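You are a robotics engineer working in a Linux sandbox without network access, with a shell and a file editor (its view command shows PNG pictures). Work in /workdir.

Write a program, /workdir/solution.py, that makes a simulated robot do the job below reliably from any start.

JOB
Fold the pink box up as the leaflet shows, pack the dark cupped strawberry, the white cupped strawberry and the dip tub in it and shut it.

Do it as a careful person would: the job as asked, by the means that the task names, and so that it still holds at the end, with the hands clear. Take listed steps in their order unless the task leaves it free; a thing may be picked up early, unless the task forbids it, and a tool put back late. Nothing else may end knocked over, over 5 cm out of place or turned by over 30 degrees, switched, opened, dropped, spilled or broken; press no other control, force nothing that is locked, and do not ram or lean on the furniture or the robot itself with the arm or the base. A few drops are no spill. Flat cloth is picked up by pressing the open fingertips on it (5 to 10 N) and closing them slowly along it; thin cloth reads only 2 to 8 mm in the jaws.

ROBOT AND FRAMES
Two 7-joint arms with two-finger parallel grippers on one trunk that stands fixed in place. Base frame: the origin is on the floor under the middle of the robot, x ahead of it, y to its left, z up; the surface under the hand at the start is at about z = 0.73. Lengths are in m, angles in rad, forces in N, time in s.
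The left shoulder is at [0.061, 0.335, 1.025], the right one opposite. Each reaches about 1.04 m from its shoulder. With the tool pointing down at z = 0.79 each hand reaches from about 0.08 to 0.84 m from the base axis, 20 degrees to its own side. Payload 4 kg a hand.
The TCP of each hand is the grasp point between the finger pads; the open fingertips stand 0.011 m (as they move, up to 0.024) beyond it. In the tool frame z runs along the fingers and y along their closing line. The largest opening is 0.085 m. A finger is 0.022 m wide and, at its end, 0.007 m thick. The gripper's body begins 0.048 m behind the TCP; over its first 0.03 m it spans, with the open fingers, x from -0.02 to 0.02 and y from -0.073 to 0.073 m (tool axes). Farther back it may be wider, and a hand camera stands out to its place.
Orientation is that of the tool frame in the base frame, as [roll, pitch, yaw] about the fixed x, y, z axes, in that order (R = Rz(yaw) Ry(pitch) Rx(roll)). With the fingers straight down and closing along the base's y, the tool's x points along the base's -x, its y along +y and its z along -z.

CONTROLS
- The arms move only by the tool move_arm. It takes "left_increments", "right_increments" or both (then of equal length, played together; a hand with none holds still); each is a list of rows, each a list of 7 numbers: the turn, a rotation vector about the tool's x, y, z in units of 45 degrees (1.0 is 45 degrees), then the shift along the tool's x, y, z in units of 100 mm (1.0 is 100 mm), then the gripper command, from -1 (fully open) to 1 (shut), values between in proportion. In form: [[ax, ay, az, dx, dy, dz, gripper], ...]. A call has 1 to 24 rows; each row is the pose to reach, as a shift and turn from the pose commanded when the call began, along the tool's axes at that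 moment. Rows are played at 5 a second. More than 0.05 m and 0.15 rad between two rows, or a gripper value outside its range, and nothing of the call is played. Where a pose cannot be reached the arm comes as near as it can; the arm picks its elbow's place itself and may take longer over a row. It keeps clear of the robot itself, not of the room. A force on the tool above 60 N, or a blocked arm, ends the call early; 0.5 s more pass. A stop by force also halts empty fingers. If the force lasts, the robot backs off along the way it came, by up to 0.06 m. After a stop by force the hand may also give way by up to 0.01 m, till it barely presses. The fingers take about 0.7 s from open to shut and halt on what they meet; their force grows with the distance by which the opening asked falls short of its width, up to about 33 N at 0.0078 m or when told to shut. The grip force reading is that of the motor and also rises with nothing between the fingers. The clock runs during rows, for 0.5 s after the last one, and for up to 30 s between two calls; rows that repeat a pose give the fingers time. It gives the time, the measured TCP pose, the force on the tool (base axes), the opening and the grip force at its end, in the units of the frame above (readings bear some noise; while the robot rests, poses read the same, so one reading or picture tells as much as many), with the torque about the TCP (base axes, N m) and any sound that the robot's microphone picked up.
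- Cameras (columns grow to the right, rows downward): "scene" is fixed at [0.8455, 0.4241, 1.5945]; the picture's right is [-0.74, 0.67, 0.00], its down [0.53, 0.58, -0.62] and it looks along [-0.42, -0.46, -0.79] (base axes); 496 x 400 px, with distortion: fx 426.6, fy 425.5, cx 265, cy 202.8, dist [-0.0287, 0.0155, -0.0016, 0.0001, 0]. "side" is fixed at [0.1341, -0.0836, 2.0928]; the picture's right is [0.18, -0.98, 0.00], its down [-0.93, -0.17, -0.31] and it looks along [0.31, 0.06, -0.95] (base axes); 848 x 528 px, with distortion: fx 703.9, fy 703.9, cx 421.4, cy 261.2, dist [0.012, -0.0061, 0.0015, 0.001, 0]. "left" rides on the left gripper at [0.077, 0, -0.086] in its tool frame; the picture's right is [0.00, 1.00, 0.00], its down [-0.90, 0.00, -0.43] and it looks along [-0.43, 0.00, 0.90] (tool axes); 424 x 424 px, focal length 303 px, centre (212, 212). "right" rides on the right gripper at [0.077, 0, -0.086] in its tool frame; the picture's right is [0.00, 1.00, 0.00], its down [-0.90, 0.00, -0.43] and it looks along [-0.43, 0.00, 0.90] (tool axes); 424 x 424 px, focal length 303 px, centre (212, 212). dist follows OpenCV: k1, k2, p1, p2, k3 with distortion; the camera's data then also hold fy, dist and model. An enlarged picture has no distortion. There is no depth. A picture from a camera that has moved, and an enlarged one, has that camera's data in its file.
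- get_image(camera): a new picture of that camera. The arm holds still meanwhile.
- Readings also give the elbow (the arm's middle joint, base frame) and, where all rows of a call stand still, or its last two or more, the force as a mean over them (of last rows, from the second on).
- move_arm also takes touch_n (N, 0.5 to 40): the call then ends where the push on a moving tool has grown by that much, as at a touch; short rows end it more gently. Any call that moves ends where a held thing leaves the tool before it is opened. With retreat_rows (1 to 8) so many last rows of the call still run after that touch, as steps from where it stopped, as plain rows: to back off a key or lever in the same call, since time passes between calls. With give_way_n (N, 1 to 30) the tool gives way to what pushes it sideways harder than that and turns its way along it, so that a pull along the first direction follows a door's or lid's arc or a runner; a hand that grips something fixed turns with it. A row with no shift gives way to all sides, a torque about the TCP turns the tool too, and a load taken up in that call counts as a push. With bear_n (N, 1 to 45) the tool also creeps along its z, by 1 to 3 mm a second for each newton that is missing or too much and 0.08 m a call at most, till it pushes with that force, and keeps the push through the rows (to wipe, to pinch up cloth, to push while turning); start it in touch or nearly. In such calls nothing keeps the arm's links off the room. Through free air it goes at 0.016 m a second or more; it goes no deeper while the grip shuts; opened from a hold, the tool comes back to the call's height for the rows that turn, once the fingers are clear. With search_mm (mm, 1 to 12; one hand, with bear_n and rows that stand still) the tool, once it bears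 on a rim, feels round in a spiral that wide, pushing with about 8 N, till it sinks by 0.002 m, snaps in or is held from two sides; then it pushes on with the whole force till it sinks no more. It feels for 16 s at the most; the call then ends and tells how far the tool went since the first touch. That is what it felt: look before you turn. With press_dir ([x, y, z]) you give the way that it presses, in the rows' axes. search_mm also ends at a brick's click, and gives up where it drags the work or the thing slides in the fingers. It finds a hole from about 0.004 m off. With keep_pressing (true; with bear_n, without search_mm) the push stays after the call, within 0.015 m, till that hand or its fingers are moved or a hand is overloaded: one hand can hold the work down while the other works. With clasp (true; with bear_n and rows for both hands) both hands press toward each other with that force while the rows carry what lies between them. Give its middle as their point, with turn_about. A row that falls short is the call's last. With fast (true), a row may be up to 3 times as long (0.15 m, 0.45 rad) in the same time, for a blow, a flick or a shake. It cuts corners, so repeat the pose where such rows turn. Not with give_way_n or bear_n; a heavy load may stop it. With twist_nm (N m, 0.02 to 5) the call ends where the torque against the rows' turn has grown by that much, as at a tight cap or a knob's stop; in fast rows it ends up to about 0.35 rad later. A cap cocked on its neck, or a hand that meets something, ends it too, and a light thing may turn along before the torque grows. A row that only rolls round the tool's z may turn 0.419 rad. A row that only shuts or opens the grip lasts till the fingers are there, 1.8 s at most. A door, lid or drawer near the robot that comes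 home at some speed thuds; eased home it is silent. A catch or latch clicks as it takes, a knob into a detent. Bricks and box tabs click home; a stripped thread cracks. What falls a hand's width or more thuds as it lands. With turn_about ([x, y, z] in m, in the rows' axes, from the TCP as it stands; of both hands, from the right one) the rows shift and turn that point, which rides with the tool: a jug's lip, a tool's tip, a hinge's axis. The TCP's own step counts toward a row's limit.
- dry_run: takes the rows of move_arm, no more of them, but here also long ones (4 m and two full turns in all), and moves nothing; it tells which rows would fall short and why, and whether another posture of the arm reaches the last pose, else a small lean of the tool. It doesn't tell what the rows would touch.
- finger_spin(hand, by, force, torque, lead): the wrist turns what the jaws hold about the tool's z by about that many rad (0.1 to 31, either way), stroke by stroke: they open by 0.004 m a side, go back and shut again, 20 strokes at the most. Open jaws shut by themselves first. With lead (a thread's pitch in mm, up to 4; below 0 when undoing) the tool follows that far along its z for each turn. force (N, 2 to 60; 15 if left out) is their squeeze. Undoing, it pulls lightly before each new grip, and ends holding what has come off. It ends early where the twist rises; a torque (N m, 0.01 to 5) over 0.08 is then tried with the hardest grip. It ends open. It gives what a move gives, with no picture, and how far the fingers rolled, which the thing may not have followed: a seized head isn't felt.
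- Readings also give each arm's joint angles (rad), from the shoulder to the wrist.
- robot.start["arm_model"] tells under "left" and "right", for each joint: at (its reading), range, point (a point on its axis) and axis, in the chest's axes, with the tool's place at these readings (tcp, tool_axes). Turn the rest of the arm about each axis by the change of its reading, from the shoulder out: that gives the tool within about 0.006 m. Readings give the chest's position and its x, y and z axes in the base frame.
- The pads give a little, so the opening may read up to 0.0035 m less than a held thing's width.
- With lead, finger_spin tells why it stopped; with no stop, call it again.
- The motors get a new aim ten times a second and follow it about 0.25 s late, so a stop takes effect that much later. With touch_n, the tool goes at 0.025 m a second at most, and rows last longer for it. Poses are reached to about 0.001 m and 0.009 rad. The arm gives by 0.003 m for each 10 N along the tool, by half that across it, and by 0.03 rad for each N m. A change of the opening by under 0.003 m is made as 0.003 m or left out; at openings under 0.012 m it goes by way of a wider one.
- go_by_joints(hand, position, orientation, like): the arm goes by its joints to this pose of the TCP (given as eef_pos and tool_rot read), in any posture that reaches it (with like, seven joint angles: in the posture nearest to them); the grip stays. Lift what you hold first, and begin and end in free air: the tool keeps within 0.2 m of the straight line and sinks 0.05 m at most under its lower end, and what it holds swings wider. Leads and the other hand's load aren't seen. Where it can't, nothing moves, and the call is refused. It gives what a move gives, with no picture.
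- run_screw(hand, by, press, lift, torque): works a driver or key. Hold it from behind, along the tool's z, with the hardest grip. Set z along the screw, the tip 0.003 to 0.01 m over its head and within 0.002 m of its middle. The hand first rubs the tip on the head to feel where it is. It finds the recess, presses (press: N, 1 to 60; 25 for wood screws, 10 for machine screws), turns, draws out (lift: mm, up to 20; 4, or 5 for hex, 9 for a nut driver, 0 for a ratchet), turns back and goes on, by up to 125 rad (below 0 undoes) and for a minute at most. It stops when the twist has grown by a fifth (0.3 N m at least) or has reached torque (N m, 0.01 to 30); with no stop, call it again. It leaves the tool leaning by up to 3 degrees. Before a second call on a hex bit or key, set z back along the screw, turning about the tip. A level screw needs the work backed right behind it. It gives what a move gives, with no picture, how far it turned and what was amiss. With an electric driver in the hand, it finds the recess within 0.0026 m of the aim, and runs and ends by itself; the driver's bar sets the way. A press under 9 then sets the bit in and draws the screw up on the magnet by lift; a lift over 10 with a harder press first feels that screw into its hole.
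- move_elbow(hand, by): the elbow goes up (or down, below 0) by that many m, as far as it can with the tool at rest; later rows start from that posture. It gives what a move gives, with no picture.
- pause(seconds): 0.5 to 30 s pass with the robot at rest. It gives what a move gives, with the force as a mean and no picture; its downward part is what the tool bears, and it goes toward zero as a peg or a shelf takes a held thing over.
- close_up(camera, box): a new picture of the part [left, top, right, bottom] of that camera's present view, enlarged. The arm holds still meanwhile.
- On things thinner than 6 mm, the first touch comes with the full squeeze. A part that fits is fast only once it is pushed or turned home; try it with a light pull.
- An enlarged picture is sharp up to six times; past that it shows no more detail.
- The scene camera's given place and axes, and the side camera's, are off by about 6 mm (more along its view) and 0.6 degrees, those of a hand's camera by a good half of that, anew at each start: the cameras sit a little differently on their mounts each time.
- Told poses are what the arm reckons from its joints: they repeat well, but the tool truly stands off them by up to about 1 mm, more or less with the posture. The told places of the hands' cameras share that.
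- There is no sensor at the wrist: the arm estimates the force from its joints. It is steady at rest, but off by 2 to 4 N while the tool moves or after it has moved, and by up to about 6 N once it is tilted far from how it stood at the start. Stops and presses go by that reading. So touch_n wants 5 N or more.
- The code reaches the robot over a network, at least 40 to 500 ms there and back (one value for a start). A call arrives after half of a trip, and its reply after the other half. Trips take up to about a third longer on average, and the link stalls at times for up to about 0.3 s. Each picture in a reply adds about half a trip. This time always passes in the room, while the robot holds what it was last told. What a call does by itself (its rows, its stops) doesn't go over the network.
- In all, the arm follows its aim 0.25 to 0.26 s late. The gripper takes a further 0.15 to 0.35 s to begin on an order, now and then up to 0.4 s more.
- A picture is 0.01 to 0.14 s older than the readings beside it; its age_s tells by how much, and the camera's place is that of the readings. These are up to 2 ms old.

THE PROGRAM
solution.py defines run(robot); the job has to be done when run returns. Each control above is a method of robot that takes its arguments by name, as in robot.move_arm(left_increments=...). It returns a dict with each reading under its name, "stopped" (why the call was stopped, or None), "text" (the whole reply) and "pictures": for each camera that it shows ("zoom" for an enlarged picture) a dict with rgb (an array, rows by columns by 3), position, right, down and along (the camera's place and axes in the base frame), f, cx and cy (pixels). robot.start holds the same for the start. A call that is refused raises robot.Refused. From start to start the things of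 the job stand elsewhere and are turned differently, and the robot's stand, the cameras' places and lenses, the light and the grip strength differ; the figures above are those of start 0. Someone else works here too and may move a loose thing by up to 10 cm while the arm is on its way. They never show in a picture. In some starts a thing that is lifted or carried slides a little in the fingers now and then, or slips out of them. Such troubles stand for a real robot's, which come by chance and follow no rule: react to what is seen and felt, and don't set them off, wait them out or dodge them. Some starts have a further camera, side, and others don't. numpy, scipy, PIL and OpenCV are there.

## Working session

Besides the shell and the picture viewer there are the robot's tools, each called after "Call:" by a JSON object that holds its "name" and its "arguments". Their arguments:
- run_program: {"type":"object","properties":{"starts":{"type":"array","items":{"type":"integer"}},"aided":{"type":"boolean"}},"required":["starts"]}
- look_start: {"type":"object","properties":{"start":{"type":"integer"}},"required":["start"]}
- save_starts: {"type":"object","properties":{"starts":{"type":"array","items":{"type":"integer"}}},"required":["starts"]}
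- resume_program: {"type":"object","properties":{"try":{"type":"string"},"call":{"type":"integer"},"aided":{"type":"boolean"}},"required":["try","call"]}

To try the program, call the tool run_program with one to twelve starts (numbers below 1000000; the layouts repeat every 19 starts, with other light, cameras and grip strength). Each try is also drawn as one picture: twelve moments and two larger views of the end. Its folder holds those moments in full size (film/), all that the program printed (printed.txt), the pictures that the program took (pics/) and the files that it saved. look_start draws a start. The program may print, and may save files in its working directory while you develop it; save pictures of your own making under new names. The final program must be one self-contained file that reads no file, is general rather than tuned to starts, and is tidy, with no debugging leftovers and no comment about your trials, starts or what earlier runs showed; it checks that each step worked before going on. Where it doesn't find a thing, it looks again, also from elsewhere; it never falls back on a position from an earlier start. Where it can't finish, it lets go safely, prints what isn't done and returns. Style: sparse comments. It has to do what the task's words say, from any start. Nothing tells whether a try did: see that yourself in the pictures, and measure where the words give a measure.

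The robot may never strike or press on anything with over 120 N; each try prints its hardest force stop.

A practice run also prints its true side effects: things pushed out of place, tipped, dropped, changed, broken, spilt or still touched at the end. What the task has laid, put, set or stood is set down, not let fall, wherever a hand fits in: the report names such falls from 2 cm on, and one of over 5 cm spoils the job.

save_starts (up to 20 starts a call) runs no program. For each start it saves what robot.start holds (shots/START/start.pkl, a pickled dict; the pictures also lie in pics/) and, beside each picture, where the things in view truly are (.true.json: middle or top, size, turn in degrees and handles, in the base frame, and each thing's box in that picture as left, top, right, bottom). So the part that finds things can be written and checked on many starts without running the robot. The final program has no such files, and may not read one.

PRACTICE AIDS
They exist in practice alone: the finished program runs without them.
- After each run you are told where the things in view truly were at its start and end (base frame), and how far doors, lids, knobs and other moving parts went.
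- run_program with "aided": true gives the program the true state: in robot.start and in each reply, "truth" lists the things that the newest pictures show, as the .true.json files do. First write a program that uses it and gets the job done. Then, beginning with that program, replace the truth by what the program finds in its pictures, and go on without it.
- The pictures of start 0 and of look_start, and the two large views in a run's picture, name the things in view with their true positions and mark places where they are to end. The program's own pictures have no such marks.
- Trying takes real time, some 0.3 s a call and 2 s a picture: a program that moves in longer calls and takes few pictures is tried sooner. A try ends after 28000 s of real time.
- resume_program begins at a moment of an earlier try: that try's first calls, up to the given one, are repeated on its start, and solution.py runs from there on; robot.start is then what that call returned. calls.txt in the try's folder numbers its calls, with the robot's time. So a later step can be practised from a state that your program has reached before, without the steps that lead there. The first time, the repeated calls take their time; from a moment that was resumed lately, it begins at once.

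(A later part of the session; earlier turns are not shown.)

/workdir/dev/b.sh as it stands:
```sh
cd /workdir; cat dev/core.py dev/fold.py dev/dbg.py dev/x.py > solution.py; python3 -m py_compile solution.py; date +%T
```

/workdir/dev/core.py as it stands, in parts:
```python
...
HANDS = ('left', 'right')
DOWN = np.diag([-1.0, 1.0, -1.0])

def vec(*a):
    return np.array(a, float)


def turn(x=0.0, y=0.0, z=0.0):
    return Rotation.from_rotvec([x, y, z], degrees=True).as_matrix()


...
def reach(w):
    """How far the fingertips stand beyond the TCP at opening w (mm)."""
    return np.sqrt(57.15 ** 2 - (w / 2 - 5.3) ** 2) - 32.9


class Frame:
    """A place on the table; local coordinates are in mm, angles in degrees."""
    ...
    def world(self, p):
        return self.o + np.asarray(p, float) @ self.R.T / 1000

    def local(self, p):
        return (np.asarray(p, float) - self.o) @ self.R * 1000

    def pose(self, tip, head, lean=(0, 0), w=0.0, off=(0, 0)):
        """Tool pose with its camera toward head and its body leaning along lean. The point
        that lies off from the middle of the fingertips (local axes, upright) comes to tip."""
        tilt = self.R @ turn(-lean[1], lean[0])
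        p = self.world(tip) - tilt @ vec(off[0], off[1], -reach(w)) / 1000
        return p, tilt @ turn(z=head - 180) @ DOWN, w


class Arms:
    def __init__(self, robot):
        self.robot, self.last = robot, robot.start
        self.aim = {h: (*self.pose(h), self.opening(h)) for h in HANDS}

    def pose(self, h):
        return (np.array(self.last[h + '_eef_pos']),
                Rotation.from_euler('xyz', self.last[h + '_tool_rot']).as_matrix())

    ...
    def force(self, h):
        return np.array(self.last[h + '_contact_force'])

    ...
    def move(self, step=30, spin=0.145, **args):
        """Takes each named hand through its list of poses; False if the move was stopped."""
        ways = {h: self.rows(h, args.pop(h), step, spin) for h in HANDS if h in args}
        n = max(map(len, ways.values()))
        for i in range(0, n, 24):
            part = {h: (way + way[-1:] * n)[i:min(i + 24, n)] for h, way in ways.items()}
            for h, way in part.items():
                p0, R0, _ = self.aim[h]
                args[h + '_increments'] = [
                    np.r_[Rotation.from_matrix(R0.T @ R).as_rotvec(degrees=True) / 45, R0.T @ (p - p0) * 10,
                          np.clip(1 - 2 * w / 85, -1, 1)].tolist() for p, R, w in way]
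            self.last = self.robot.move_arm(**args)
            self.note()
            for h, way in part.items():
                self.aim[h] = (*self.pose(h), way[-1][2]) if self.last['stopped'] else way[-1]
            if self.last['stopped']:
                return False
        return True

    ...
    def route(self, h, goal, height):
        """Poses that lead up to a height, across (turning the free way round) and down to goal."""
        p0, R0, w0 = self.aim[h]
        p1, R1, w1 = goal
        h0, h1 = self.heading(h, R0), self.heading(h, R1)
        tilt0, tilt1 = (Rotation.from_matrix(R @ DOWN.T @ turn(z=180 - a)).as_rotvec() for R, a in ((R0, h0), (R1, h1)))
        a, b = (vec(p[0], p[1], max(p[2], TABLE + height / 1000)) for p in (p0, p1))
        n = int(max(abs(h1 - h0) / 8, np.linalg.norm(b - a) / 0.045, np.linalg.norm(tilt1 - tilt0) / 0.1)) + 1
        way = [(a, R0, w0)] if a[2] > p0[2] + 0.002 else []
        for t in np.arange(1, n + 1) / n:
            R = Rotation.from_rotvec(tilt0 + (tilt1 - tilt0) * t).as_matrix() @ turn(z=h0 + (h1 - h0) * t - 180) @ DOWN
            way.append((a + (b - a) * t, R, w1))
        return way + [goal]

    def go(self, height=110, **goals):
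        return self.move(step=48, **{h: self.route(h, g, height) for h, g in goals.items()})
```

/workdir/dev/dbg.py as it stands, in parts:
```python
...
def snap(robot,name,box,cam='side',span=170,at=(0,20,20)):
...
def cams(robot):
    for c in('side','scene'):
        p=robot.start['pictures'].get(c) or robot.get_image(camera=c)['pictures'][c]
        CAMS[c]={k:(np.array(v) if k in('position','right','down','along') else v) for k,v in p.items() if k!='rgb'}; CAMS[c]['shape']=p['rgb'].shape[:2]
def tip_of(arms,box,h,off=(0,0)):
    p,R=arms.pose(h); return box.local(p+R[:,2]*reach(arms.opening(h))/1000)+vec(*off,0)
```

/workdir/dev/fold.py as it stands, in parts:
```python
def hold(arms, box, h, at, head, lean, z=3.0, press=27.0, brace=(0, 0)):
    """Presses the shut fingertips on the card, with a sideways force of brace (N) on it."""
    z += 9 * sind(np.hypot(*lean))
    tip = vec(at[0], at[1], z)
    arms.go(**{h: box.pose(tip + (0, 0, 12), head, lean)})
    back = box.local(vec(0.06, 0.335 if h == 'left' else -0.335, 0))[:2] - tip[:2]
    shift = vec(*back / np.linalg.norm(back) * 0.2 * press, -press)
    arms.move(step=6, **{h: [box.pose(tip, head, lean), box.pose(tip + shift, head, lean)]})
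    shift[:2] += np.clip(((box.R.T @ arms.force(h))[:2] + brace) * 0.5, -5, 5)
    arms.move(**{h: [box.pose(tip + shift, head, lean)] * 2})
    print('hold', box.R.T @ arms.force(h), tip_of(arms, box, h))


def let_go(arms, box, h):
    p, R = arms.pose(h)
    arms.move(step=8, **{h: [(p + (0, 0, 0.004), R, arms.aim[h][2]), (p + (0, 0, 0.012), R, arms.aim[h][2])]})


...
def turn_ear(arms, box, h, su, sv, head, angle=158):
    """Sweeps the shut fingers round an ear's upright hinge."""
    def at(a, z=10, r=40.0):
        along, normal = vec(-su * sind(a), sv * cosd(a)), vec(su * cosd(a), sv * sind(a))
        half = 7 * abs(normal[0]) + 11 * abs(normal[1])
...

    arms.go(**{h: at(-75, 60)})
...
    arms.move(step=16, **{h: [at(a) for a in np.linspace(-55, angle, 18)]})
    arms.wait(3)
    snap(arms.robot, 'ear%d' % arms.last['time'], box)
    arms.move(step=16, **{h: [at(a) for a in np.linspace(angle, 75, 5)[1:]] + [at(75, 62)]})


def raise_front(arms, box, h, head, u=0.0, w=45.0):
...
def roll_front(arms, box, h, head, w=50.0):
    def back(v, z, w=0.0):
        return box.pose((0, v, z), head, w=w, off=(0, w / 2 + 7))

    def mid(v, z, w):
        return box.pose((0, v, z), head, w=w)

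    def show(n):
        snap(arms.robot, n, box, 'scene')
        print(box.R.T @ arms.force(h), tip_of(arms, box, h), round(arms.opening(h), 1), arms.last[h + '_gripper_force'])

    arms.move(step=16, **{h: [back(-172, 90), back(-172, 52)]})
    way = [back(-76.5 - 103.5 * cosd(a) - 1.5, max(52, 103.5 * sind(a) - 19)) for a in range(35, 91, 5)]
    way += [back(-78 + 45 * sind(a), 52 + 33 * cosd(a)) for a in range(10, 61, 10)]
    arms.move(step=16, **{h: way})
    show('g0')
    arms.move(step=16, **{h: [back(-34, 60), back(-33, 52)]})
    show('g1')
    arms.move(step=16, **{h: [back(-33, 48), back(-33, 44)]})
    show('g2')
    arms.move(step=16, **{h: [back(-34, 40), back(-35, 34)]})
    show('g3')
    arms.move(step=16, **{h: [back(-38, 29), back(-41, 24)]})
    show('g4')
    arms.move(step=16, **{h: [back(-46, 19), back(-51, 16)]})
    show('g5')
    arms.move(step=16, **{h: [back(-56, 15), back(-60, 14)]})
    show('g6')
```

Call:
{"name": "resume_program", "arguments": {"try": "020_start0", "call": 28, "aided": true}}

```text
start 0: the program crashed; ended at 114 s after 23 calls; force stops 0; side effects: berry box is still touched; picture: runs/022_start0/film.png
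truly, at the start (base frame, m): pink box middle [0.491, 0.044, 0.731], turned 12.0 degrees; dark cupped strawberry middle [0.613, -0.218, 0.752], turned 55.0 degrees; pink box inside top [0.491, 0.045, 0.733], turned 12.0 degrees; white cupped strawberry middle [0.573, -0.275, 0.752], turned 55.0 degrees; dip tub middle [0.533, -0.333, 0.749], turned -35.0 degrees; pink box back wall middle [0.47, 0.143, 0.731], turned to -0.0 degrees (shut 90.0, open 0.0); pink box left back ear middle [0.357, 0.118, 0.731], turned to 0.0 degrees (shut 90.0, open 0.0); pink box left side middle [0.377, 0.02, 0.731], turned to -0.0 degrees (shut 90.0, open 0.0); pink box lid middle [0.45, 0.237, 0.731], turned to 0.0 degrees (shut 90.0, open 0.0); pink box right back ear middle [0.584, 0.166, 0.731], turned to 0.0 degrees (shut 90.0, open 0.0); pink box left lid wing middle [0.346, 0.218, 0.731], turned to 0.0 degrees (shut 90.0, open 0.0); pink box right side middle [0.605, 0.068, 0.731], turned to 0.0 degrees (shut 90.0, open 0.0); pink box front wall middle [0.512, -0.055, 0.731], turned to -0.0 degrees (shut 90.0, open 0.0); order tray middle [0.573, -0.276, 0.735], turned -35.0 degrees; pink box left front ear middle [0.399, -0.08, 0.731], turned to -0.0 degrees (shut 90.0, open 0.0); pink box right lid wing middle [0.553, 0.262, 0.731], turned to 0.0 degrees (shut 90.0, open 0.0)
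truly, at the end (base frame, m): pink box middle [0.488, 0.042, 0.731], turned 11.0 degrees; dark cupped strawberry middle [0.613, -0.218, 0.752], turned 55.0 degrees; pink box inside top [0.488, 0.044, 0.733], turned 11.0 degrees; white cupped strawberry middle [0.573, -0.275, 0.752], turned 55.0 degrees; dip tub middle [0.533, -0.333, 0.749], turned -35.0 degrees; pink box right front ear middle [0.617, -0.03, 0.754], turned to -38.1 degrees (shut 90.0, open 0.0); pink box back wall middle [0.468, 0.141, 0.731], turned to 0.0 degrees (shut 90.0, open 0.0); pink box right back ear middle [0.539, 0.127, 0.758], turned to 90.0 degrees (shut 90.0, open 0.0); pink box right side middle [0.58, 0.061, 0.756], turned to 84.6 degrees (shut 90.0, open 0.0); pink box left back ear middle [0.408, 0.101, 0.759], turned to 88.8 degrees (shut 90.0, open 0.0); pink box left side middle [0.396, 0.023, 0.756], turned to 82.6 degrees (shut 90.0, open 0.0); pink box front wall middle [0.509, -0.057, 0.732], turned to 0.0 degrees (shut 90.0, open 0.0); pink box wall top middle [0.514, -0.085, 0.732], turned to -0.0 degrees (shut 90.0, open 0.0); pink box lid middle [0.449, 0.235, 0.732], turned to -0.0 degrees (shut 90.0, open 0.0); pink box inner wall middle [0.52, -0.111, 0.732], turned to -0.0 degrees (shut 90.0, open 0.0); pink box left front ear middle [0.403, -0.077, 0.754], turned to -26.7 degrees (shut 90.0, open 0.0)
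truly, parts that move: pink box back wall turns from 90 (shut) to 0 (open) degrees: -0 at the start, -0 to 0.3 on the way, 0 at the end; pink box left back ear turns from 90 (shut) to 0 (open) degrees: 0 at the start, -26.8 to 155.2 on the way, 88.8 at the end; pink box left side turns from 90 (shut) to 0 (open) degrees: -0 at the start, -0 to 88.8 on the way, 82.6 at the end; pink box lid turns from 90 (shut) to 0 (open) degrees: 0 at the start, -0.1 to 0 on the way, -0 at the end; pink box right back ear turns from 90 (shut) to 0 (open) degrees: 0 at the start, -38.2 to 157.2 on the way, 90 at the end; pink box left lid wing turns from 90 (shut) to 0 (open) degrees: 0 at the start, 0 to 0 on the way, 0 at the end; pink box right side turns from 90 (shut) to 0 (open) degrees: 0 at the start, 0 to 92.2 on the way, 84.6 at the end; pink box front wall turns from 90 (shut) to 0 (open) degrees: -0 at the start, -0 to 0.1 on the way, 0 at the end
ear79 lfe=-27 ls=89 rbe=157 rfe=-38 rs=85 box [-0.2  0. ] -0.0 [0]
ear94 lbe=155 lfe=-27 ls=83 rbe=90 rfe=-38 rs=85 box [-0.  0.] 0.0 [0]
b lbe=89 lfe=-27 ls=83 rfe=-38 rs=85 box [-0. -0.] 0.0 [0]
hold [-2.5  0.  53.6] [ 0.1 32.6  6.7]
   >> 113.5 stopped in row 2 (right hand): the force on the tool changed by as much as was asked; the commanded pose now lies on the row's line, as far along as the tool got
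Traceback (most recent call last):
  File "solution.py", line 297, in run
    turn_ear(arms,box,'right',1,-1,270)
    ~~~~~~~~^^^^^^^^^^^^^^^^^^^^^^^^^^^
  File "solution.py", line 180, in turn_ear
    assert arms.move(touch_n=10, **{h: [at(-75)]})
           ~~~~~~~~~^^^^^^^^^^^^^^^^^^^^^^^^^^^^^^
AssertionError
```

```bash
cd /workdir && ls runs/022_start0/film | tr '\n' ' '; tail -5 runs/022_start0/calls.txt; python3 - <<'E'
from PIL import Image
im=Image.open('/workdir/runs/022_start0/film.png'); print(im.size)
E
```

```text
00_67s.png 01_67s.png 02_67s.png 03_76s.png 04_82s.png 05_91s.png 06_91s.png 07_98s.png 08_103s.png 09_111s.png 10_111s.png 11_114s.png 47 105.3 s move_arm
48 107.2 s move_arm
49 108.4 s move_arm
50 111.2 s move_arm
51 113.5 s move_arm
(1280, 1000)
```

View /workdir/runs/022_start0/film.png

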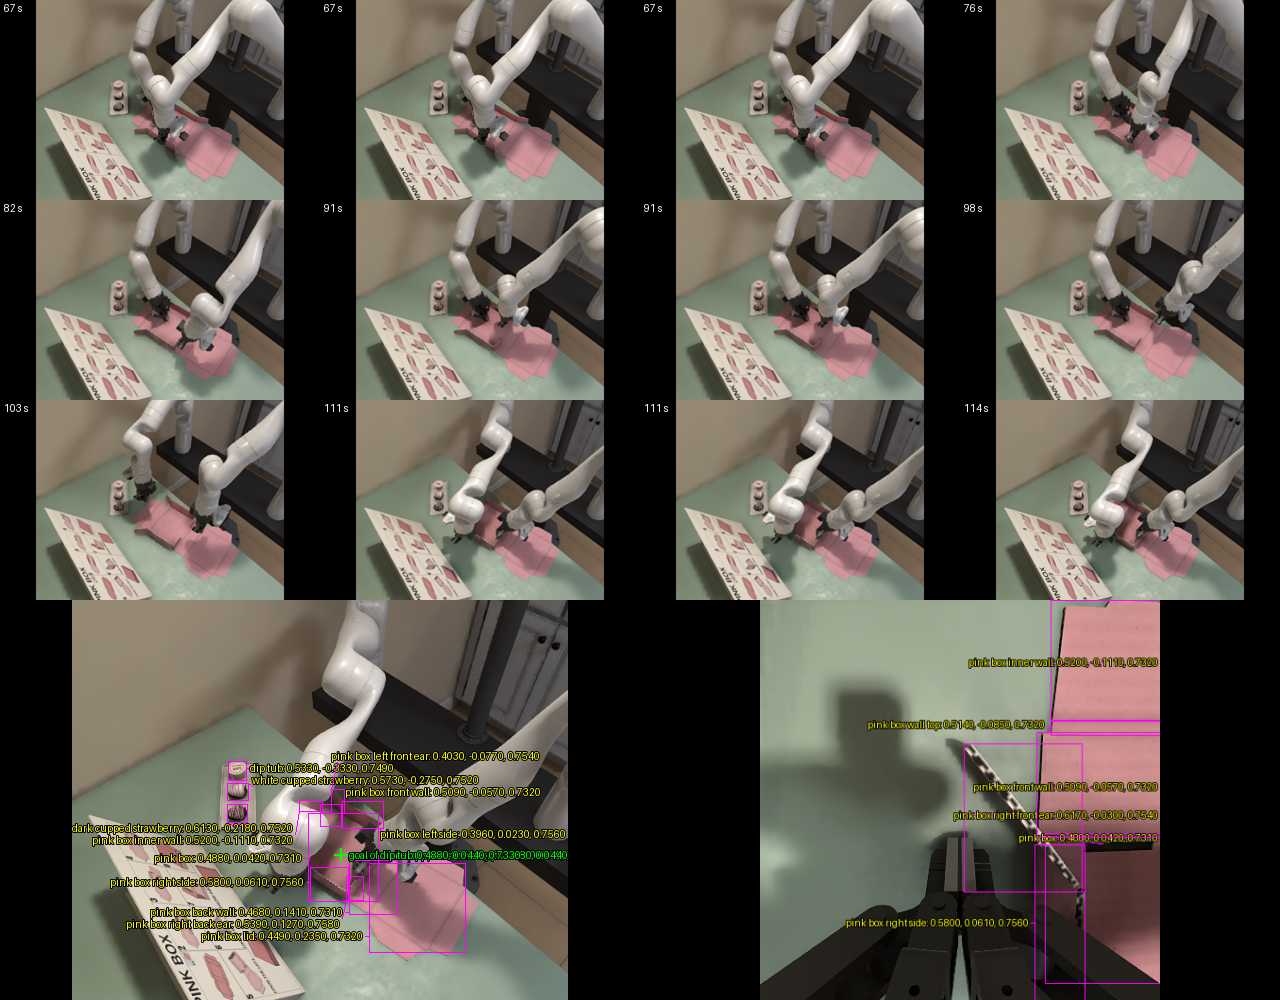

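```bash
cd /workdir
cat > dev/x.py <<'E'

def run(robot):
    cams(robot)
    arms=Arms(robot); box=Frame(0.4912,0.044,12)
    snap(robot,'a',box,'scene')
    p,R=arms.pose('right')
    print(tip_of(arms,box,'right'),box.R.T@arms.force('right'),tip_of(arms,box,'left'),box.R.T@arms.force('left'),arms.last['right_joint angles'])
    for i in range(1,6):
        arms.move(right=[(p-(0,0,0.01*i),R,0)])
        print(tip_of(arms,box,'right'),box.R.T@arms.force('right'),tip_of(arms,box,'left'),box.R.T@arms.force('left'))
    snap(robot,'b',box,'scene')
E
sh dev/b.sh
```

```text
00:34:50
```

Call:
{"name": "resume_program", "arguments": {"try": "022_start0", "call": 50, "aided": true}}

```text
start 0: the program ran to its end; ended at 116 s after 9 calls; force stops 0; side effects: craft table is still touched; berry box is still touched; picture: runs/023_start0/film.png
truly, at the start (base frame, m): pink box middle [0.491, 0.044, 0.731], turned 12.0 degrees; dark cupped strawberry middle [0.613, -0.218, 0.752], turned 55.0 degrees; pink box inside top [0.491, 0.045, 0.733], turned 12.0 degrees; white cupped strawberry middle [0.573, -0.275, 0.752], turned 55.0 degrees; dip tub middle [0.533, -0.333, 0.749], turned -35.0 degrees; pink box back wall middle [0.47, 0.143, 0.731], turned to -0.0 degrees (shut 90.0, open 0.0); pink box left back ear middle [0.357, 0.118, 0.731], turned to 0.0 degrees (shut 90.0, open 0.0); pink box left side middle [0.377, 0.02, 0.731], turned to -0.0 degrees (shut 90.0, open 0.0); pink box lid middle [0.45, 0.237, 0.731], turned to 0.0 degrees (shut 90.0, open 0.0); pink box right back ear middle [0.584, 0.166, 0.731], turned to 0.0 degrees (shut 90.0, open 0.0); pink box left lid wing middle [0.346, 0.218, 0.731], turned to 0.0 degrees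 (shut 90.0, open 0.0); pink box right side middle [0.605, 0.068, 0.731], turned to 0.0 degrees (shut 90.0, open 0.0); pink box front wall middle [0.512, -0.055, 0.731], turned to -0.0 degrees (shut 90.0, open 0.0); order tray middle [0.573, -0.276, 0.735], turned -35.0 degrees; pink box left front ear middle [0.399, -0.08, 0.731], turned to -0.0 degrees (shut 90.0, open 0.0); pink box right lid wing middle [0.553, 0.262, 0.731], turned to 0.0 degrees (shut 90.0, open 0.0)
truly, at the end (base frame, m): pink box middle [0.489, 0.042, 0.731], turned 11.0 degrees; dark cupped strawberry middle [0.613, -0.218, 0.752], turned 55.0 degrees; pink box inside top [0.488, 0.043, 0.733], turned 11.0 degrees; white cupped strawberry middle [0.573, -0.275, 0.752], turned 55.0 degrees; dip tub middle [0.533, -0.333, 0.749], turned -35.0 degrees; pink box right front ear middle [0.617, -0.03, 0.754], turned to -38.1 degrees (shut 90.0, open 0.0); pink box back wall middle [0.469, 0.141, 0.731], turned to 0.3 degrees (shut 90.0, open 0.0); pink box right back ear middle [0.539, 0.127, 0.758], turned to 90.0 degrees (shut 90.0, open 0.0); pink box right side middle [0.581, 0.06, 0.756], turned to 84.6 degrees (shut 90.0, open 0.0); pink box left back ear middle [0.408, 0.101, 0.759], turned to 88.8 degrees (shut 90.0, open 0.0); pink box left side middle [0.396, 0.023, 0.756], turned to 82.6 degrees (shut 90.0, open 0.0); pink box front wall middle [0.509, -0.058, 0.732], turned to 0.1 degrees (shut 90.0, open 0.0); pink box wall top middle [0.514, -0.085, 0.732], turned to -0.0 degrees (shut 90.0, open 0.0); pink box lid middle [0.45, 0.235, 0.732], turned to -0.1 degrees (shut 90.0, open 0.0); pink box inner wall middle [0.52, -0.112, 0.732], turned to -0.0 degrees (shut 90.0, open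 0.0); pink box left front ear middle [0.403, -0.077, 0.754], turned to -26.7 degrees (shut 90.0, open 0.0)
truly, parts that move: pink box back wall turns from 90 (shut) to 0 (open) degrees: -0 at the start, -0 to 0.3 on the way, 0.3 at the end; pink box left back ear turns from 90 (shut) to 0 (open) degrees: 0 at the start, -26.8 to 155.2 on the way, 88.8 at the end; pink box left side turns from 90 (shut) to 0 (open) degrees: -0 at the start, -0 to 88.8 on the way, 82.6 at the end; pink box lid turns from 90 (shut) to 0 (open) degrees: 0 at the start, -0.1 to 0 on the way, -0.1 at the end; pink box right back ear turns from 90 (shut) to 0 (open) degrees: 0 at the start, -38.2 to 157.2 on the way, 90 at the end; pink box left lid wing turns from 90 (shut) to 0 (open) degrees: 0 at the start, 0 to 0 on the way, 0 at the end; pink box right side turns from 90 (shut) to 0 (open) degrees: 0 at the start, 0 to 92.2 on the way, 84.6 at the end; pink box front wall turns from 90 (shut) to 0 (open) degrees: -0 at the start, -0 to 0.1 on the way, 0.1 at the end
a lbe=89 lfe=-27 ls=83 rbe=90 rfe=-38 rs=85 box [-2.9 -1.6] -0.4 [0]
[128.2 -74.   29.5] [-1.3 -0.3  0. ] [ 0.  32.4  6.6] [-2.6 -0.2 53.6] [0.712, 1.34, 0.552, 0.396, -0.316, 1.63, -1.874]
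[127.6 -73.1  20.1] [-0.5  1.6  0.3] [ 0.  32.4  6.6] [-2.6 -0.1 53.7]
[128.5 -73.7  10. ] [1.2 1.2 0.7] [ 0.  32.4  6.6] [-2.5  0.  53.6]
[128.  -72.9   2.4] [-0.4  1.2  3. ] [ 0.  32.4  6.6] [-2.3 -0.1 53.5]
[128.  -72.9   2.2] [-7.3 -1.4 17.7] [ 0.  32.4  6.6] [-1.9 -0.3 52.9]
[128.  -72.9   2.1] [-13.8  -3.5  32.3] [-0.  32.4  6.6] [-1.5 -0.4 52.3]
b lbe=89 lfe=-27 ls=83 rbe=90 rfe=-38 rs=85 box [-2.8 -1.7] -0.5 [0]
```

```bash
cd /workdir && python3 - <<'E'
s=open('dev/core.py').read()
s=s.replace("""                self.aim[h] = (*self.pose(h), way[-1][2]) if self.last['stopped'] else way[-1]
""","""                astray = np.linalg.norm(self.pose(h)[0] - way[-1][0]) > 0.003 + 0.001 * np.linalg.norm(self.force(h))
                if astray: print('astray', h, (self.pose(h)[0] - way[-1][0]) * 1000)
                self.aim[h] = (*self.pose(h), way[-1][2]) if self.last['stopped'] or astray else way[-1]
""")
open('dev/core.py','w').write(s)
s=open('dev/fold.py').read()
s=s.replace("""    snap(arms.robot, 'ear%d' % arms.last['time'], box)
""","")
open('dev/fold.py','w').write(s)
E
cat > dev/x.py <<'E'

def run(robot):
    cams(robot)
    arms=Arms(robot); box=Frame(0.4912,0.044,12)
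    p,R=arms.pose('right'); arms.aim['right']=(p+(-0.004,-0.004,-0.029),R,0)
    arms.go(left=box.pose((0,140,110),90))
    let_go(arms,box,'right')
    arms.go(right=box.pose((0,-150,110),270))
    hold(arms,box,'left',(0,32),90,(0,25))
    turn_ear(arms,box,'right',1,-1,270)
    turn_ear(arms,box,'right',-1,-1,270)
    snap(robot,'c',box)
    snap(robot,'d',box,'scene')
    raise_front(arms,box,'right',360)
    roll_front(arms,box,'right',360)
E
python3 - <<'E'
s=open('/workdir/dev/fold.py').read()
s=s.replace("""    arms.move(step=16, **{h: [back(-33, 48), back(-33, 44)]})""","""    if arms.force(h)[2] > 20: return
    arms.move(step=16, **{h: [back(-33, 48), back(-33, 44)]})""")
s=s.replace("""    show('g2')""","""    show('g2')
    if arms.force(h)[2] > 20: return""").replace("""    show('g3')""","""    show('g3')
    if arms.force(h)[2] > 20: return""")
open('/workdir/dev/fold.py','w').write(s)
E
sh dev/b.sh; sed -n 38,46p runs/022_start0/calls.txt | tr '\n' ';'
```

```text
00:36:54
38 87.1 s move_arm;39 91.2 s move_arm;40 94.8 s pause;41 94.9 s close_up;42 98.0 s move_arm;43 98.0 s close_up;44 100.0 s move_arm;45 101.0 s move_arm;46 103.2 s move_arm;
```

Call:
{"name": "resume_program", "arguments": {"try": "022_start0", "call": 43, "aided": true}}

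```text
start 0: the program ran to its end; ended at 179 s after 48 calls; force stops 1, the hardest at 60 N; side effects: berry box is still touched; picture: runs/024_start0/film.png
truly, at the start (base frame, m): pink box middle [0.491, 0.044, 0.731], turned 12.0 degrees; dark cupped strawberry middle [0.613, -0.218, 0.752], turned 55.0 degrees; pink box inside top [0.491, 0.045, 0.733], turned 12.0 degrees; white cupped strawberry middle [0.573, -0.275, 0.752], turned 55.0 degrees; dip tub middle [0.533, -0.333, 0.749], turned -35.0 degrees; pink box back wall middle [0.47, 0.143, 0.731], turned to -0.0 degrees (shut 90.0, open 0.0); pink box left back ear middle [0.357, 0.118, 0.731], turned to 0.0 degrees (shut 90.0, open 0.0); pink box left side middle [0.377, 0.02, 0.731], turned to -0.0 degrees (shut 90.0, open 0.0); pink box lid middle [0.45, 0.237, 0.731], turned to 0.0 degrees (shut 90.0, open 0.0); pink box right back ear middle [0.584, 0.166, 0.731], turned to 0.0 degrees (shut 90.0, open 0.0); pink box left lid wing middle [0.346, 0.218, 0.731], turned to 0.0 degrees (shut 90.0, open 0.0); pink box right side middle [0.605, 0.068, 0.731], turned to 0.0 degrees (shut 90.0, open 0.0); pink box front wall middle [0.512, -0.055, 0.731], turned to -0.0 degrees (shut 90.0, open 0.0); order tray middle [0.573, -0.276, 0.735], turned -35.0 degrees; pink box left front ear middle [0.399, -0.08, 0.731], turned to -0.0 degrees (shut 90.0, open 0.0); pink box right lid wing middle [0.553, 0.262, 0.731], turned to 0.0 degrees (shut 90.0, open 0.0)
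truly, at the end (base frame, m): pink box middle [0.482, 0.049, 0.731], turned 9.0 degrees; dark cupped strawberry middle [0.613, -0.218, 0.752], turned 55.0 degrees; pink box inside top [0.482, 0.05, 0.733], turned 9.0 degrees; white cupped strawberry middle [0.573, -0.275, 0.752], turned 55.0 degrees; dip tub middle [0.533, -0.333, 0.749], turned -35.0 degrees; pink box front wall middle [0.499, -0.051, 0.731], turned to -0.0 degrees (shut 90.0, open 0.0); pink box right back ear middle [0.533, 0.131, 0.755], turned to 89.9 degrees (shut 90.0, open 0.0); pink box wall top middle [0.503, -0.079, 0.732], turned to 0.4 degrees (shut 90.0, open 0.0); pink box back wall middle [0.466, 0.149, 0.731], turned to 0.0 degrees (shut 90.0, open 0.0); pink box left front ear middle [0.43, -0.037, 0.759], turned to 83.9 degrees (shut 90.0, open 0.0); pink box left back ear middle [0.404, 0.111, 0.759], turned to 88.7 degrees (shut 90.0, open 0.0); pink box inner wall middle [0.508, -0.106, 0.732], turned to 0.6 degrees (shut 90.0, open 0.0); pink box right side middle [0.572, 0.063, 0.756], turned to 92.0 degrees (shut 90.0, open 0.0); pink box right front ear middle [0.597, -0.035, 0.756], turned to -17.1 degrees (shut 90.0, open 0.0); pink box left side middle [0.389, 0.033, 0.756], turned to 82.8 degrees (shut 90.0, open 0.0); pink box lid middle [0.451, 0.243, 0.731], turned to -0.0 degrees (shut 90.0, open 0.0)
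truly, parts that move: pink box back wall turns from 90 (shut) to 0 (open) degrees: -0 at the start, -0 to 0.3 on the way, 0 at the end; pink box left back ear turns from 90 (shut) to 0 (open) degrees: 0 at the start, -26.8 to 155.2 on the way, 88.7 at the end; pink box left side turns from 90 (shut) to 0 (open) degrees: -0 at the start, -0 to 88.8 on the way, 82.8 at the end; pink box lid turns from 90 (shut) to 0 (open) degrees: 0 at the start, -0.2 to 0 on the way, -0 at the end; pink box right back ear turns from 90 (shut) to 0 (open) degrees: 0 at the start, -38.2 to 157.2 on the way, 89.9 at the end; pink box left lid wing turns from 90 (shut) to 0 (open) degrees: 0 at the start, 0 to 0 on the way, 0 at the end; pink box right side turns from 90 (shut) to 0 (open) degrees: 0 at the start, 0 to 92.2 on the way, 92 at the end; pink box front wall turns from 90 (shut) to 0 (open) degrees: -0 at the start, -0 to 0.5 on the way, -0 at the end
hold [-2.6  1.4 56.2] [ 1.  32.6  6.6]
astray right [ 78.2 -25.2  -1.2]
   >> 122.4 stopped in row 5 (left hand): the force on the tool passed its limit at 60 N (the readings are from after the stop); the commanded pose is now the measured one
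astray right [ 36.1  34.9 -47.5]
c lbe=89 lfe=84 ls=83 rbe=90 rfe=-17 rs=92 box [-7.4  1.7] -2.6 [0]
d lbe=89 lfe=84 ls=83 rbe=90 rfe=-17 rs=92 box [-7.4  1.7] -2.6 [0]
f0 lbe=89 lfe=84 ls=83 rbe=90 rfe=-17 rs=92 box [-7.6  6.7] -2.6 [0]
f1 lbe=89 lfe=84 ls=83 rbe=90 rfe=-17 rs=92 box [-7.6  6.7] -2.6 [0]
f2 lbe=89 lfe=84 ls=83 rbe=90 rfe=-17 rs=92 box [-7.6  6.5] -2.6 [0]
f3 lbe=89 lfe=84 ls=83 rbe=90 rfe=-17 rs=92 box [-7.6  6.5] -2.6 [0]
f4 lbe=89 lfe=84 ls=83 rbe=90 rfe=-17 rs=92 box [-7.6  6.5] -2.6 [0]
g0 lbe=89 lfe=84 ls=83 rbe=90 rfe=-17 rs=92 box [-7.6  6.5] -2.6 [0]
[ 0.4  0.5 -0.7] [ -1.5 -44.8  67.9] 0.0 25.0
g1 lbe=89 lfe=84 ls=83 rbe=90 rfe=-17 rs=92 box [-7.6  6.5] -2.6 [0]
[-0.9 -0.2  0.2] [ -2.5 -38.7  51. ] 0.0 25.0
g2 lbe=89 lfe=84 ls=83 rbe=90 rfe=-17 rs=92 box [-7.6  6.5] -2.6 [0]
[0.9 0.8 0.3] [ -2.6 -39.   43.2] 0.0 25.0
g3 lbe=89 lfe=84 ls=83 rbe=90 rfe=-17 rs=92 box [-7.6  6.5] -2.6 [0]
[-0.1  0.5  0.9] [ -2.  -41.6  33.4] 0.0 25.1
g4 lbe=89 lfe=84 ls=83 rbe=90 rfe=-17 rs=92 box [-7.7  6.4] -2.7 [0]
[0.9 1.2 0.2] [ -1.6 -47.1  23.5] 0.0 24.7
g5 lbe=89 lfe=84 ls=83 rbe=90 rfe=-17 rs=92 box [-7.7  6.4] -2.7 [0]
[-1.   0.4  1. ] [ -1.9 -57.1  15.2] 0.0 24.8
g6 lbe=89 lfe=84 ls=83 rbe=90 rfe=-17 rs=92 box [-7.7  6.4] -2.7 [0]
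[ 0.8  2.2 -0.5] [ -1.6 -65.5  13.6] 0.0 25.7
```

```bash
cd /workdir
cat > /tmp/lay.py <<'E'
import json,glob,numpy as np,pickle,sys
sys.path.insert(0,'/workdir/dev')
exec(open('/workdir/dev/core.py').read())
S={'left':vec(.061,.335,1.025),'right':vec(.061,-.335,1.025)}
for i in range(19):
    th={}
    for f in glob.glob(f'/workdir/shots/{i}/pics/*.true.json'):
        j=json.load(open(f))
        for t in (j if isinstance(j,list) else j['things']): th[t['name']]=t
    if i==0: print(sorted(th)); print(th['pink box'])
    b=th['pink box']; box=Frame(b['centre'][0],b['centre'][1],b['turn'] if 'turn' in b else b['yaw'])
    d=lambda h,u,v: np.linalg.norm(box.world((u,v,330))-S[h])
    st=pickle.load(open(f'/workdir/shots/{i}/start.pkl','rb'))
    tr=th['order tray']; tl=box.local(tr['centre'])
    print(i,np.round([box.x,box.y],3),box.yaw,'| side L %.2f R %.2f'%(d('left',150,35),d('right',150,-35)),'ear L %.2f R %.2f'%(d('left',135,80),d('right',135,-80)),'wingL %.2f'%d('left',140,210),'holdR lid %.2f'%d('right',0,110),'tray',tl[:2].round(),round(tr.get('turn',tr.get('yaw'))-box.yaw),np.round(st['chest position'],3))
E
python3 /tmp/lay.py; python3 -c "
import pickle;s=pickle.load(open('/workdir/shots/0/start.pkl','rb'));print(s['arm_model']['right'])"
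```

```text
['dark cupped strawberry', 'dip tub', 'order tray', 'pink box', 'pink box back wall', 'pink box front wall', 'pink box inside', 'pink box left back ear', 'pink box left front ear', 'pink box left lid wing', 'pink box left side', 'pink box lid', 'pink box right back ear', 'pink box right lid wing', 'pink box right side', 'white cupped strawberry']
{'name': 'pink box', 'centre': [0.491, 0.044, 0.731], 'size': [0.183, 0.153, 0.003], 'yaw': 12.0, 'tilt': 0, 'foot_top_z': [0.73, 0.733], 'box': [89, 79, 233, 231]}
0 [0.491 0.044] 12.0 | side L 0.61 R 0.70 ear L 0.58 R 0.67 wingL 0.53 holdR lid 0.64 tray [  14. -330.] -47 [-0.     0.     1.025]
1 [0.477 0.069] -11.0 | side L 0.63 R 0.65 ear L 0.60 R 0.61 wingL 0.60 holdR lid 0.67 tray [  28. -309.] 69 [-0.     0.     1.025]
2 [0.351 0.08 ] 2.0 | side L 0.49 R 0.59 ear L 0.46 R 0.55 wingL 0.43 holdR lid 0.60 tray [  22. -399.] 93 [ 0.    -0.     1.025]
3 [0.559 0.074] 25.0 | side L 0.64 R 0.79 ear L 0.60 R 0.76 wingL 0.54 holdR lid 0.68 tray [-159. -292.] -25 [-0.     0.     1.025]
4 [ 0.474 -0.022] -13.0 | side L 0.67 R 0.60 ear L 0.64 R 0.57 wingL 0.63 holdR lid 0.61 tray [  26. -274.] -62 [-0.    -0.     1.025]
5 [0.458 0.055] -12.0 | side L 0.62 R 0.63 ear L 0.59 R 0.59 wingL 0.59 holdR lid 0.65 tray [  22. -235.] 95 [ 0.    -0.     1.025]
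6 [0.388 0.104] -5.0 | side L 0.52 R 0.62 ear L 0.50 R 0.57 wingL 0.49 holdR lid 0.64 tray [ 109. -330.] 93 [0.    0.    1.025]
7 [0.443 0.076] 23.0 | side L 0.53 R 0.69 ear L 0.49 R 0.67 wingL 0.43 holdR lid 0.62 tray [ -39. -347.] -199 [0.    0.    1.025]
8 [0.468 0.02 ] -1.0 | side L 0.63 R 0.64 ear L 0.59 R 0.61 wingL 0.56 holdR lid 0.62 tray [  47. -289.] -44 [ 0.    -0.     1.025]
9 [0.466 0.034] 22.0 | side L 0.57 R 0.68 ear L 0.53 R 0.66 wingL 0.46 holdR lid 0.60 tray [  -9. -291.] -111 [-0.    -0.     1.025]
10 [0.41 0.06] 5.0 | side L 0.55 R 0.63 ear L 0.51 R 0.59 wingL 0.47 holdR lid 0.61 tray [  20. -315.] -104 [0.    0.    1.025]
11 [0.513 0.109] -2.0 | side L 0.64 R 0.72 ear L 0.61 R 0.69 wingL 0.60 holdR lid 0.72 tray [  91. -325.] -92 [-0.    -0.     1.025]
{'at': [0.514, 0.37629, 1.01142, 1.48161, -0.31852, 1.45857, -2.64121], 'range': [[-3.05433, 3.05433], [-2.19911, 2.19911], [-3.05433, 3.05433], [0.03491, 2.53073], [-3.05433, 3.05433], [-2.04204, 2.04204], [-3.05433, 3.05433]], 'point': [[0.06, -0.33, -0.1284], [0.0626, -0.3347, 0.0], [0.1331, -0.3022, 0.1957], [0.2031, -0.2588, 0.3893], [0.3875, -0.3528, 0.3641], [0.4799, -0.4033, 0.3523], [0.4801, -0.4032, 0.1849]], 'axis': [[0.0, 0.0, 1.0], [-0.4917, 0.8707, 0.0], [-0.32, -0.1807, -0.93], [0.4255, 0.8497, -0.3115], [-0.8717, 0.4773, 0.1113], [0.4803, 0.8771, -0.0002], [-0.0004, 0.0005, 1.0]], 'slides': [False, False, False, False, False, False, False], 'tcp': [0.4802, -0.4032, 0.0428], 'tool_axes': [[-1.0, 0.0006, -0.0004], [0.0006, 1.0, -0.0005], [0.0004, -0.0005, -1.0]]}Traceback (most recent call last):
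  File "/tmp/lay.py", line 14, in <module>
    tr=th['order tray']; tl=box.local(tr['centre'])
       ~~^^^^^^^^^^^^^^
KeyError: 'order tray'
```

```bash
cd /workdir && sed -i "s/tr=th\['order tray'\]/tr=th.get('order tray',th.get('dip tub',b))/; s/range(19)/range(12,19)/" /tmp/lay.py && python3 /tmp/lay.py
python3 - <<'E'
s=open('dev/core.py').read()
s=s.replace("DOWN = np.diag","SHOULDER = {'left': np.array([0.061, 0.335, 1.025]), 'right': np.array([0.061, -0.335, 1.025])}\nDOWN = np.diag")
s=s.replace('''class Arms:''','''def in_reach(h, pose):
    """The pose, leaned about its fingertips toward the shoulder as far as the arm's length asks."""
    p, R, w = pose
    tip = p + R[:, 2] * reach(w) / 1000
    for _ in range(25):
        arm = p - R[:, 2] * 0.31 - SHOULDER[h]
        if np.linalg.norm(arm) < 0.705:
            break
        R = turn(*vec(arm[1], -arm[0], 0) / np.hypot(*arm[:2])) @ R
        p = tip - R[:, 2] * reach(w) / 1000
    return p, R, w


class Arms:''')
open('dev/core.py','w').write(s)
s=open('dev/fold.py').read()
s=s.replace("""        return box.pose((*(vec(su * 92.5, sv * 73.2) + along * r + normal * (half + 1.5)), z), head, normal * 15)""",
"""        tip = vec(su * 92.5, sv * 73.2) + along * r + normal * (half + 1.5)
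        return in_reach(h, box.pose((*tip, z), head, normal * np.interp(a, (70, 110), (0, 12))))""")
s=s.replace("back = box.local(vec(0.06, 0.335 if h == 'left' else -0.335, 0))[:2]","back = box.local(SHOULDER[h])[:2]")
open('dev/fold.py','w').write(s)
s=open('dev/core.py').read()
s=s.replace("if astray: print('astray', h, (self.pose(h)[0] - way[-1][0]) * 1000)","if astray and not self.last['stopped']: print('astray', h, (self.pose(h)[0] - way[-1][0]) * 1000, self.last['text'][:300]); raise SystemExit")
open('dev/core.py','w').write(s)
E
sh dev/b.sh
```

```text
12 [0.54  0.007] 12.0 | side L 0.67 R 0.72 ear L 0.64 R 0.69 wingL 0.58 holdR lid 0.64 tray [  89. -374.] 1 [ 0.    -0.     1.025]
13 [ 0.445 -0.084] -12.0 | side L 0.68 R 0.56 ear L 0.65 R 0.52 wingL 0.62 holdR lid 0.54 tray [  -5. -270.] -87 [-0.     0.     1.025]
14 [ 0.418 -0.07 ] -3.0 | side L 0.63 R 0.55 ear L 0.60 R 0.52 wingL 0.55 holdR lid 0.52 tray [ 237. -216.] 103 [-0.     0.     1.025]
15 [0.476 0.107] 4.0 | side L 0.59 R 0.71 ear L 0.56 R 0.67 wingL 0.54 holdR lid 0.69 tray [ -73. -359.] -11 [ 0.    -0.     1.025]
16 [0.509 0.064] -12.0 | side L 0.66 R 0.68 ear L 0.64 R 0.64 wingL 0.64 holdR lid 0.69 tray [  33. -369.] 30 [ 0.    -0.     1.025]
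17 [0.393 0.123] 22.0 | side L 0.48 R 0.68 ear L 0.44 R 0.65 wingL 0.39 holdR lid 0.63 tray [ -38. -311.] 64 [-0.     0.     1.025]
18 [0.447 0.103] 0.0 | side L 0.57 R 0.67 ear L 0.54 R 0.63 wingL 0.53 holdR lid 0.67 tray [ 138. -340.] 135 [-0.    -0.     1.025]
00:41:05
```

Call:
{"name": "resume_program", "arguments": {"try": "022_start0", "call": 43, "aided": true}}

```text
start 0: the program ran to its end; ended at 128 s after 14 calls; force stops 0; side effects: berry box is still touched; picture: runs/025_start0/film.png
truly, at the start (base frame, m): pink box middle [0.491, 0.044, 0.731], turned 12.0 degrees; dark cupped strawberry middle [0.613, -0.218, 0.752], turned 55.0 degrees; pink box inside top [0.491, 0.045, 0.733], turned 12.0 degrees; white cupped strawberry middle [0.573, -0.275, 0.752], turned 55.0 degrees; dip tub middle [0.533, -0.333, 0.749], turned -35.0 degrees; pink box back wall middle [0.47, 0.143, 0.731], turned to -0.0 degrees (shut 90.0, open 0.0); pink box left back ear middle [0.357, 0.118, 0.731], turned to 0.0 degrees (shut 90.0, open 0.0); pink box left side middle [0.377, 0.02, 0.731], turned to -0.0 degrees (shut 90.0, open 0.0); pink box lid middle [0.45, 0.237, 0.731], turned to 0.0 degrees (shut 90.0, open 0.0); pink box right back ear middle [0.584, 0.166, 0.731], turned to 0.0 degrees (shut 90.0, open 0.0); pink box left lid wing middle [0.346, 0.218, 0.731], turned to 0.0 degrees (shut 90.0, open 0.0); pink box right side middle [0.605, 0.068, 0.731], turned to 0.0 degrees (shut 90.0, open 0.0); pink box front wall middle [0.512, -0.055, 0.731], turned to -0.0 degrees (shut 90.0, open 0.0); order tray middle [0.573, -0.276, 0.735], turned -35.0 degrees; pink box left front ear middle [0.399, -0.08, 0.731], turned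 to -0.0 degrees (shut 90.0, open 0.0); pink box right lid wing middle [0.553, 0.262, 0.731], turned to 0.0 degrees (shut 90.0, open 0.0)
truly, at the end (base frame, m): pink box middle [0.49, 0.043, 0.731], turned 12.0 degrees; dark cupped strawberry middle [0.613, -0.218, 0.752], turned 55.0 degrees; pink box inside top [0.49, 0.045, 0.733], turned 12.0 degrees; white cupped strawberry middle [0.573, -0.275, 0.752], turned 55.0 degrees; dip tub middle [0.533, -0.333, 0.749], turned -35.0 degrees; pink box back wall middle [0.469, 0.143, 0.731], turned to 0.3 degrees (shut 90.0, open 0.0); pink box right back ear middle [0.54, 0.129, 0.758], turned to 90.0 degrees (shut 90.0, open 0.0); pink box left back ear middle [0.409, 0.102, 0.759], turned to 88.9 degrees (shut 90.0, open 0.0); pink box left front ear middle [0.405, -0.076, 0.754], turned to -26.7 degrees (shut 90.0, open 0.0); pink box left side middle [0.397, 0.024, 0.756], turned to 82.6 degrees (shut 90.0, open 0.0); pink box right side middle [0.582, 0.063, 0.756], turned to 84.3 degrees (shut 90.0, open 0.0); pink box right front ear middle [0.568, -0.015, 0.759], turned to 90.3 degrees (shut 90.0, open 0.0); pink box front wall middle [0.511, -0.056, 0.732], turned to 0.1 degrees (shut 90.0, open 0.0); pink box lid middle [0.45, 0.237, 0.732], turned to -0.1 degrees (shut 90.0, open 0.0); pink box wall top middle [0.516, -0.083, 0.732], turned to -0.0 degrees (shut 90.0, open 0.0); pink box inner wall middle [0.522, -0.11, 0.732], turned to -0.0 degrees (shut 90.0, open 0.0)
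truly, parts that move: pink box back wall turns from 90 (shut) to 0 (open) degrees: -0 at the start, -0 to 0.3 on the way, 0.3 at the end; pink box left back ear turns from 90 (shut) to 0 (open) degrees: 0 at the start, 0 to 88.9 on the way, 88.9 at the end; pink box left side turns from 90 (shut) to 0 (open) degrees: -0 at the start, -0 to 82.6 on the way, 82.6 at the end; pink box lid turns from 90 (shut) to 0 (open) degrees: 0 at the start, -0.1 to 0 on the way, -0.1 at the end; pink box right back ear turns from 90 (shut) to 0 (open) degrees: 0 at the start, 0 to 90.1 on the way, 90 at the end; pink box left lid wing turns from 90 (shut) to 0 (open) degrees: 0 at the start, 0 to 0 on the way, 0 at the end; pink box right side turns from 90 (shut) to 0 (open) degrees: 0 at the start, 0 to 84.7 on the way, 84.3 at the end; pink box front wall turns from 90 (shut) to 0 (open) degrees: -0 at the start, -0 to 0.1 on the way, 0.1 at the end
hold [-2.7 -0.6 53.2] [ 0.4 31.8  6.6]
astray right [-1.   1.7  5.4] time: 127.6
left_eef_pos: [0.4825, 0.0854, 0.7582]
left_tool_rot: [3.114, 0.454, 1.768]
left_contact_force: [-2.5, -1.1, 53.1]
left_wrist_torque: [0.18, -0.04, 0.21]
left_opening: 0.0
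left_gripper_force: 22.7
left_joint angles: [-0.091, 0.857, -0.545, 1.995, 0.042, 0.138, -2.054]
left_elbow: [0.374,
```

```bash
cd /workdir && python3 - <<'E'
s=open('dev/core.py').read()
s=s.replace("> 0.003 + 0.001 *","> 0.008 + 0.001 *").replace("self.last['text'][:300]); raise SystemExit","self.last['text']); raise SystemExit")
s=s.replace("return way + [goal]","return way + [goal, goal]")
open('dev/core.py','w').write(s)
E
sh dev/b.sh
```

```text
00:42:25
```

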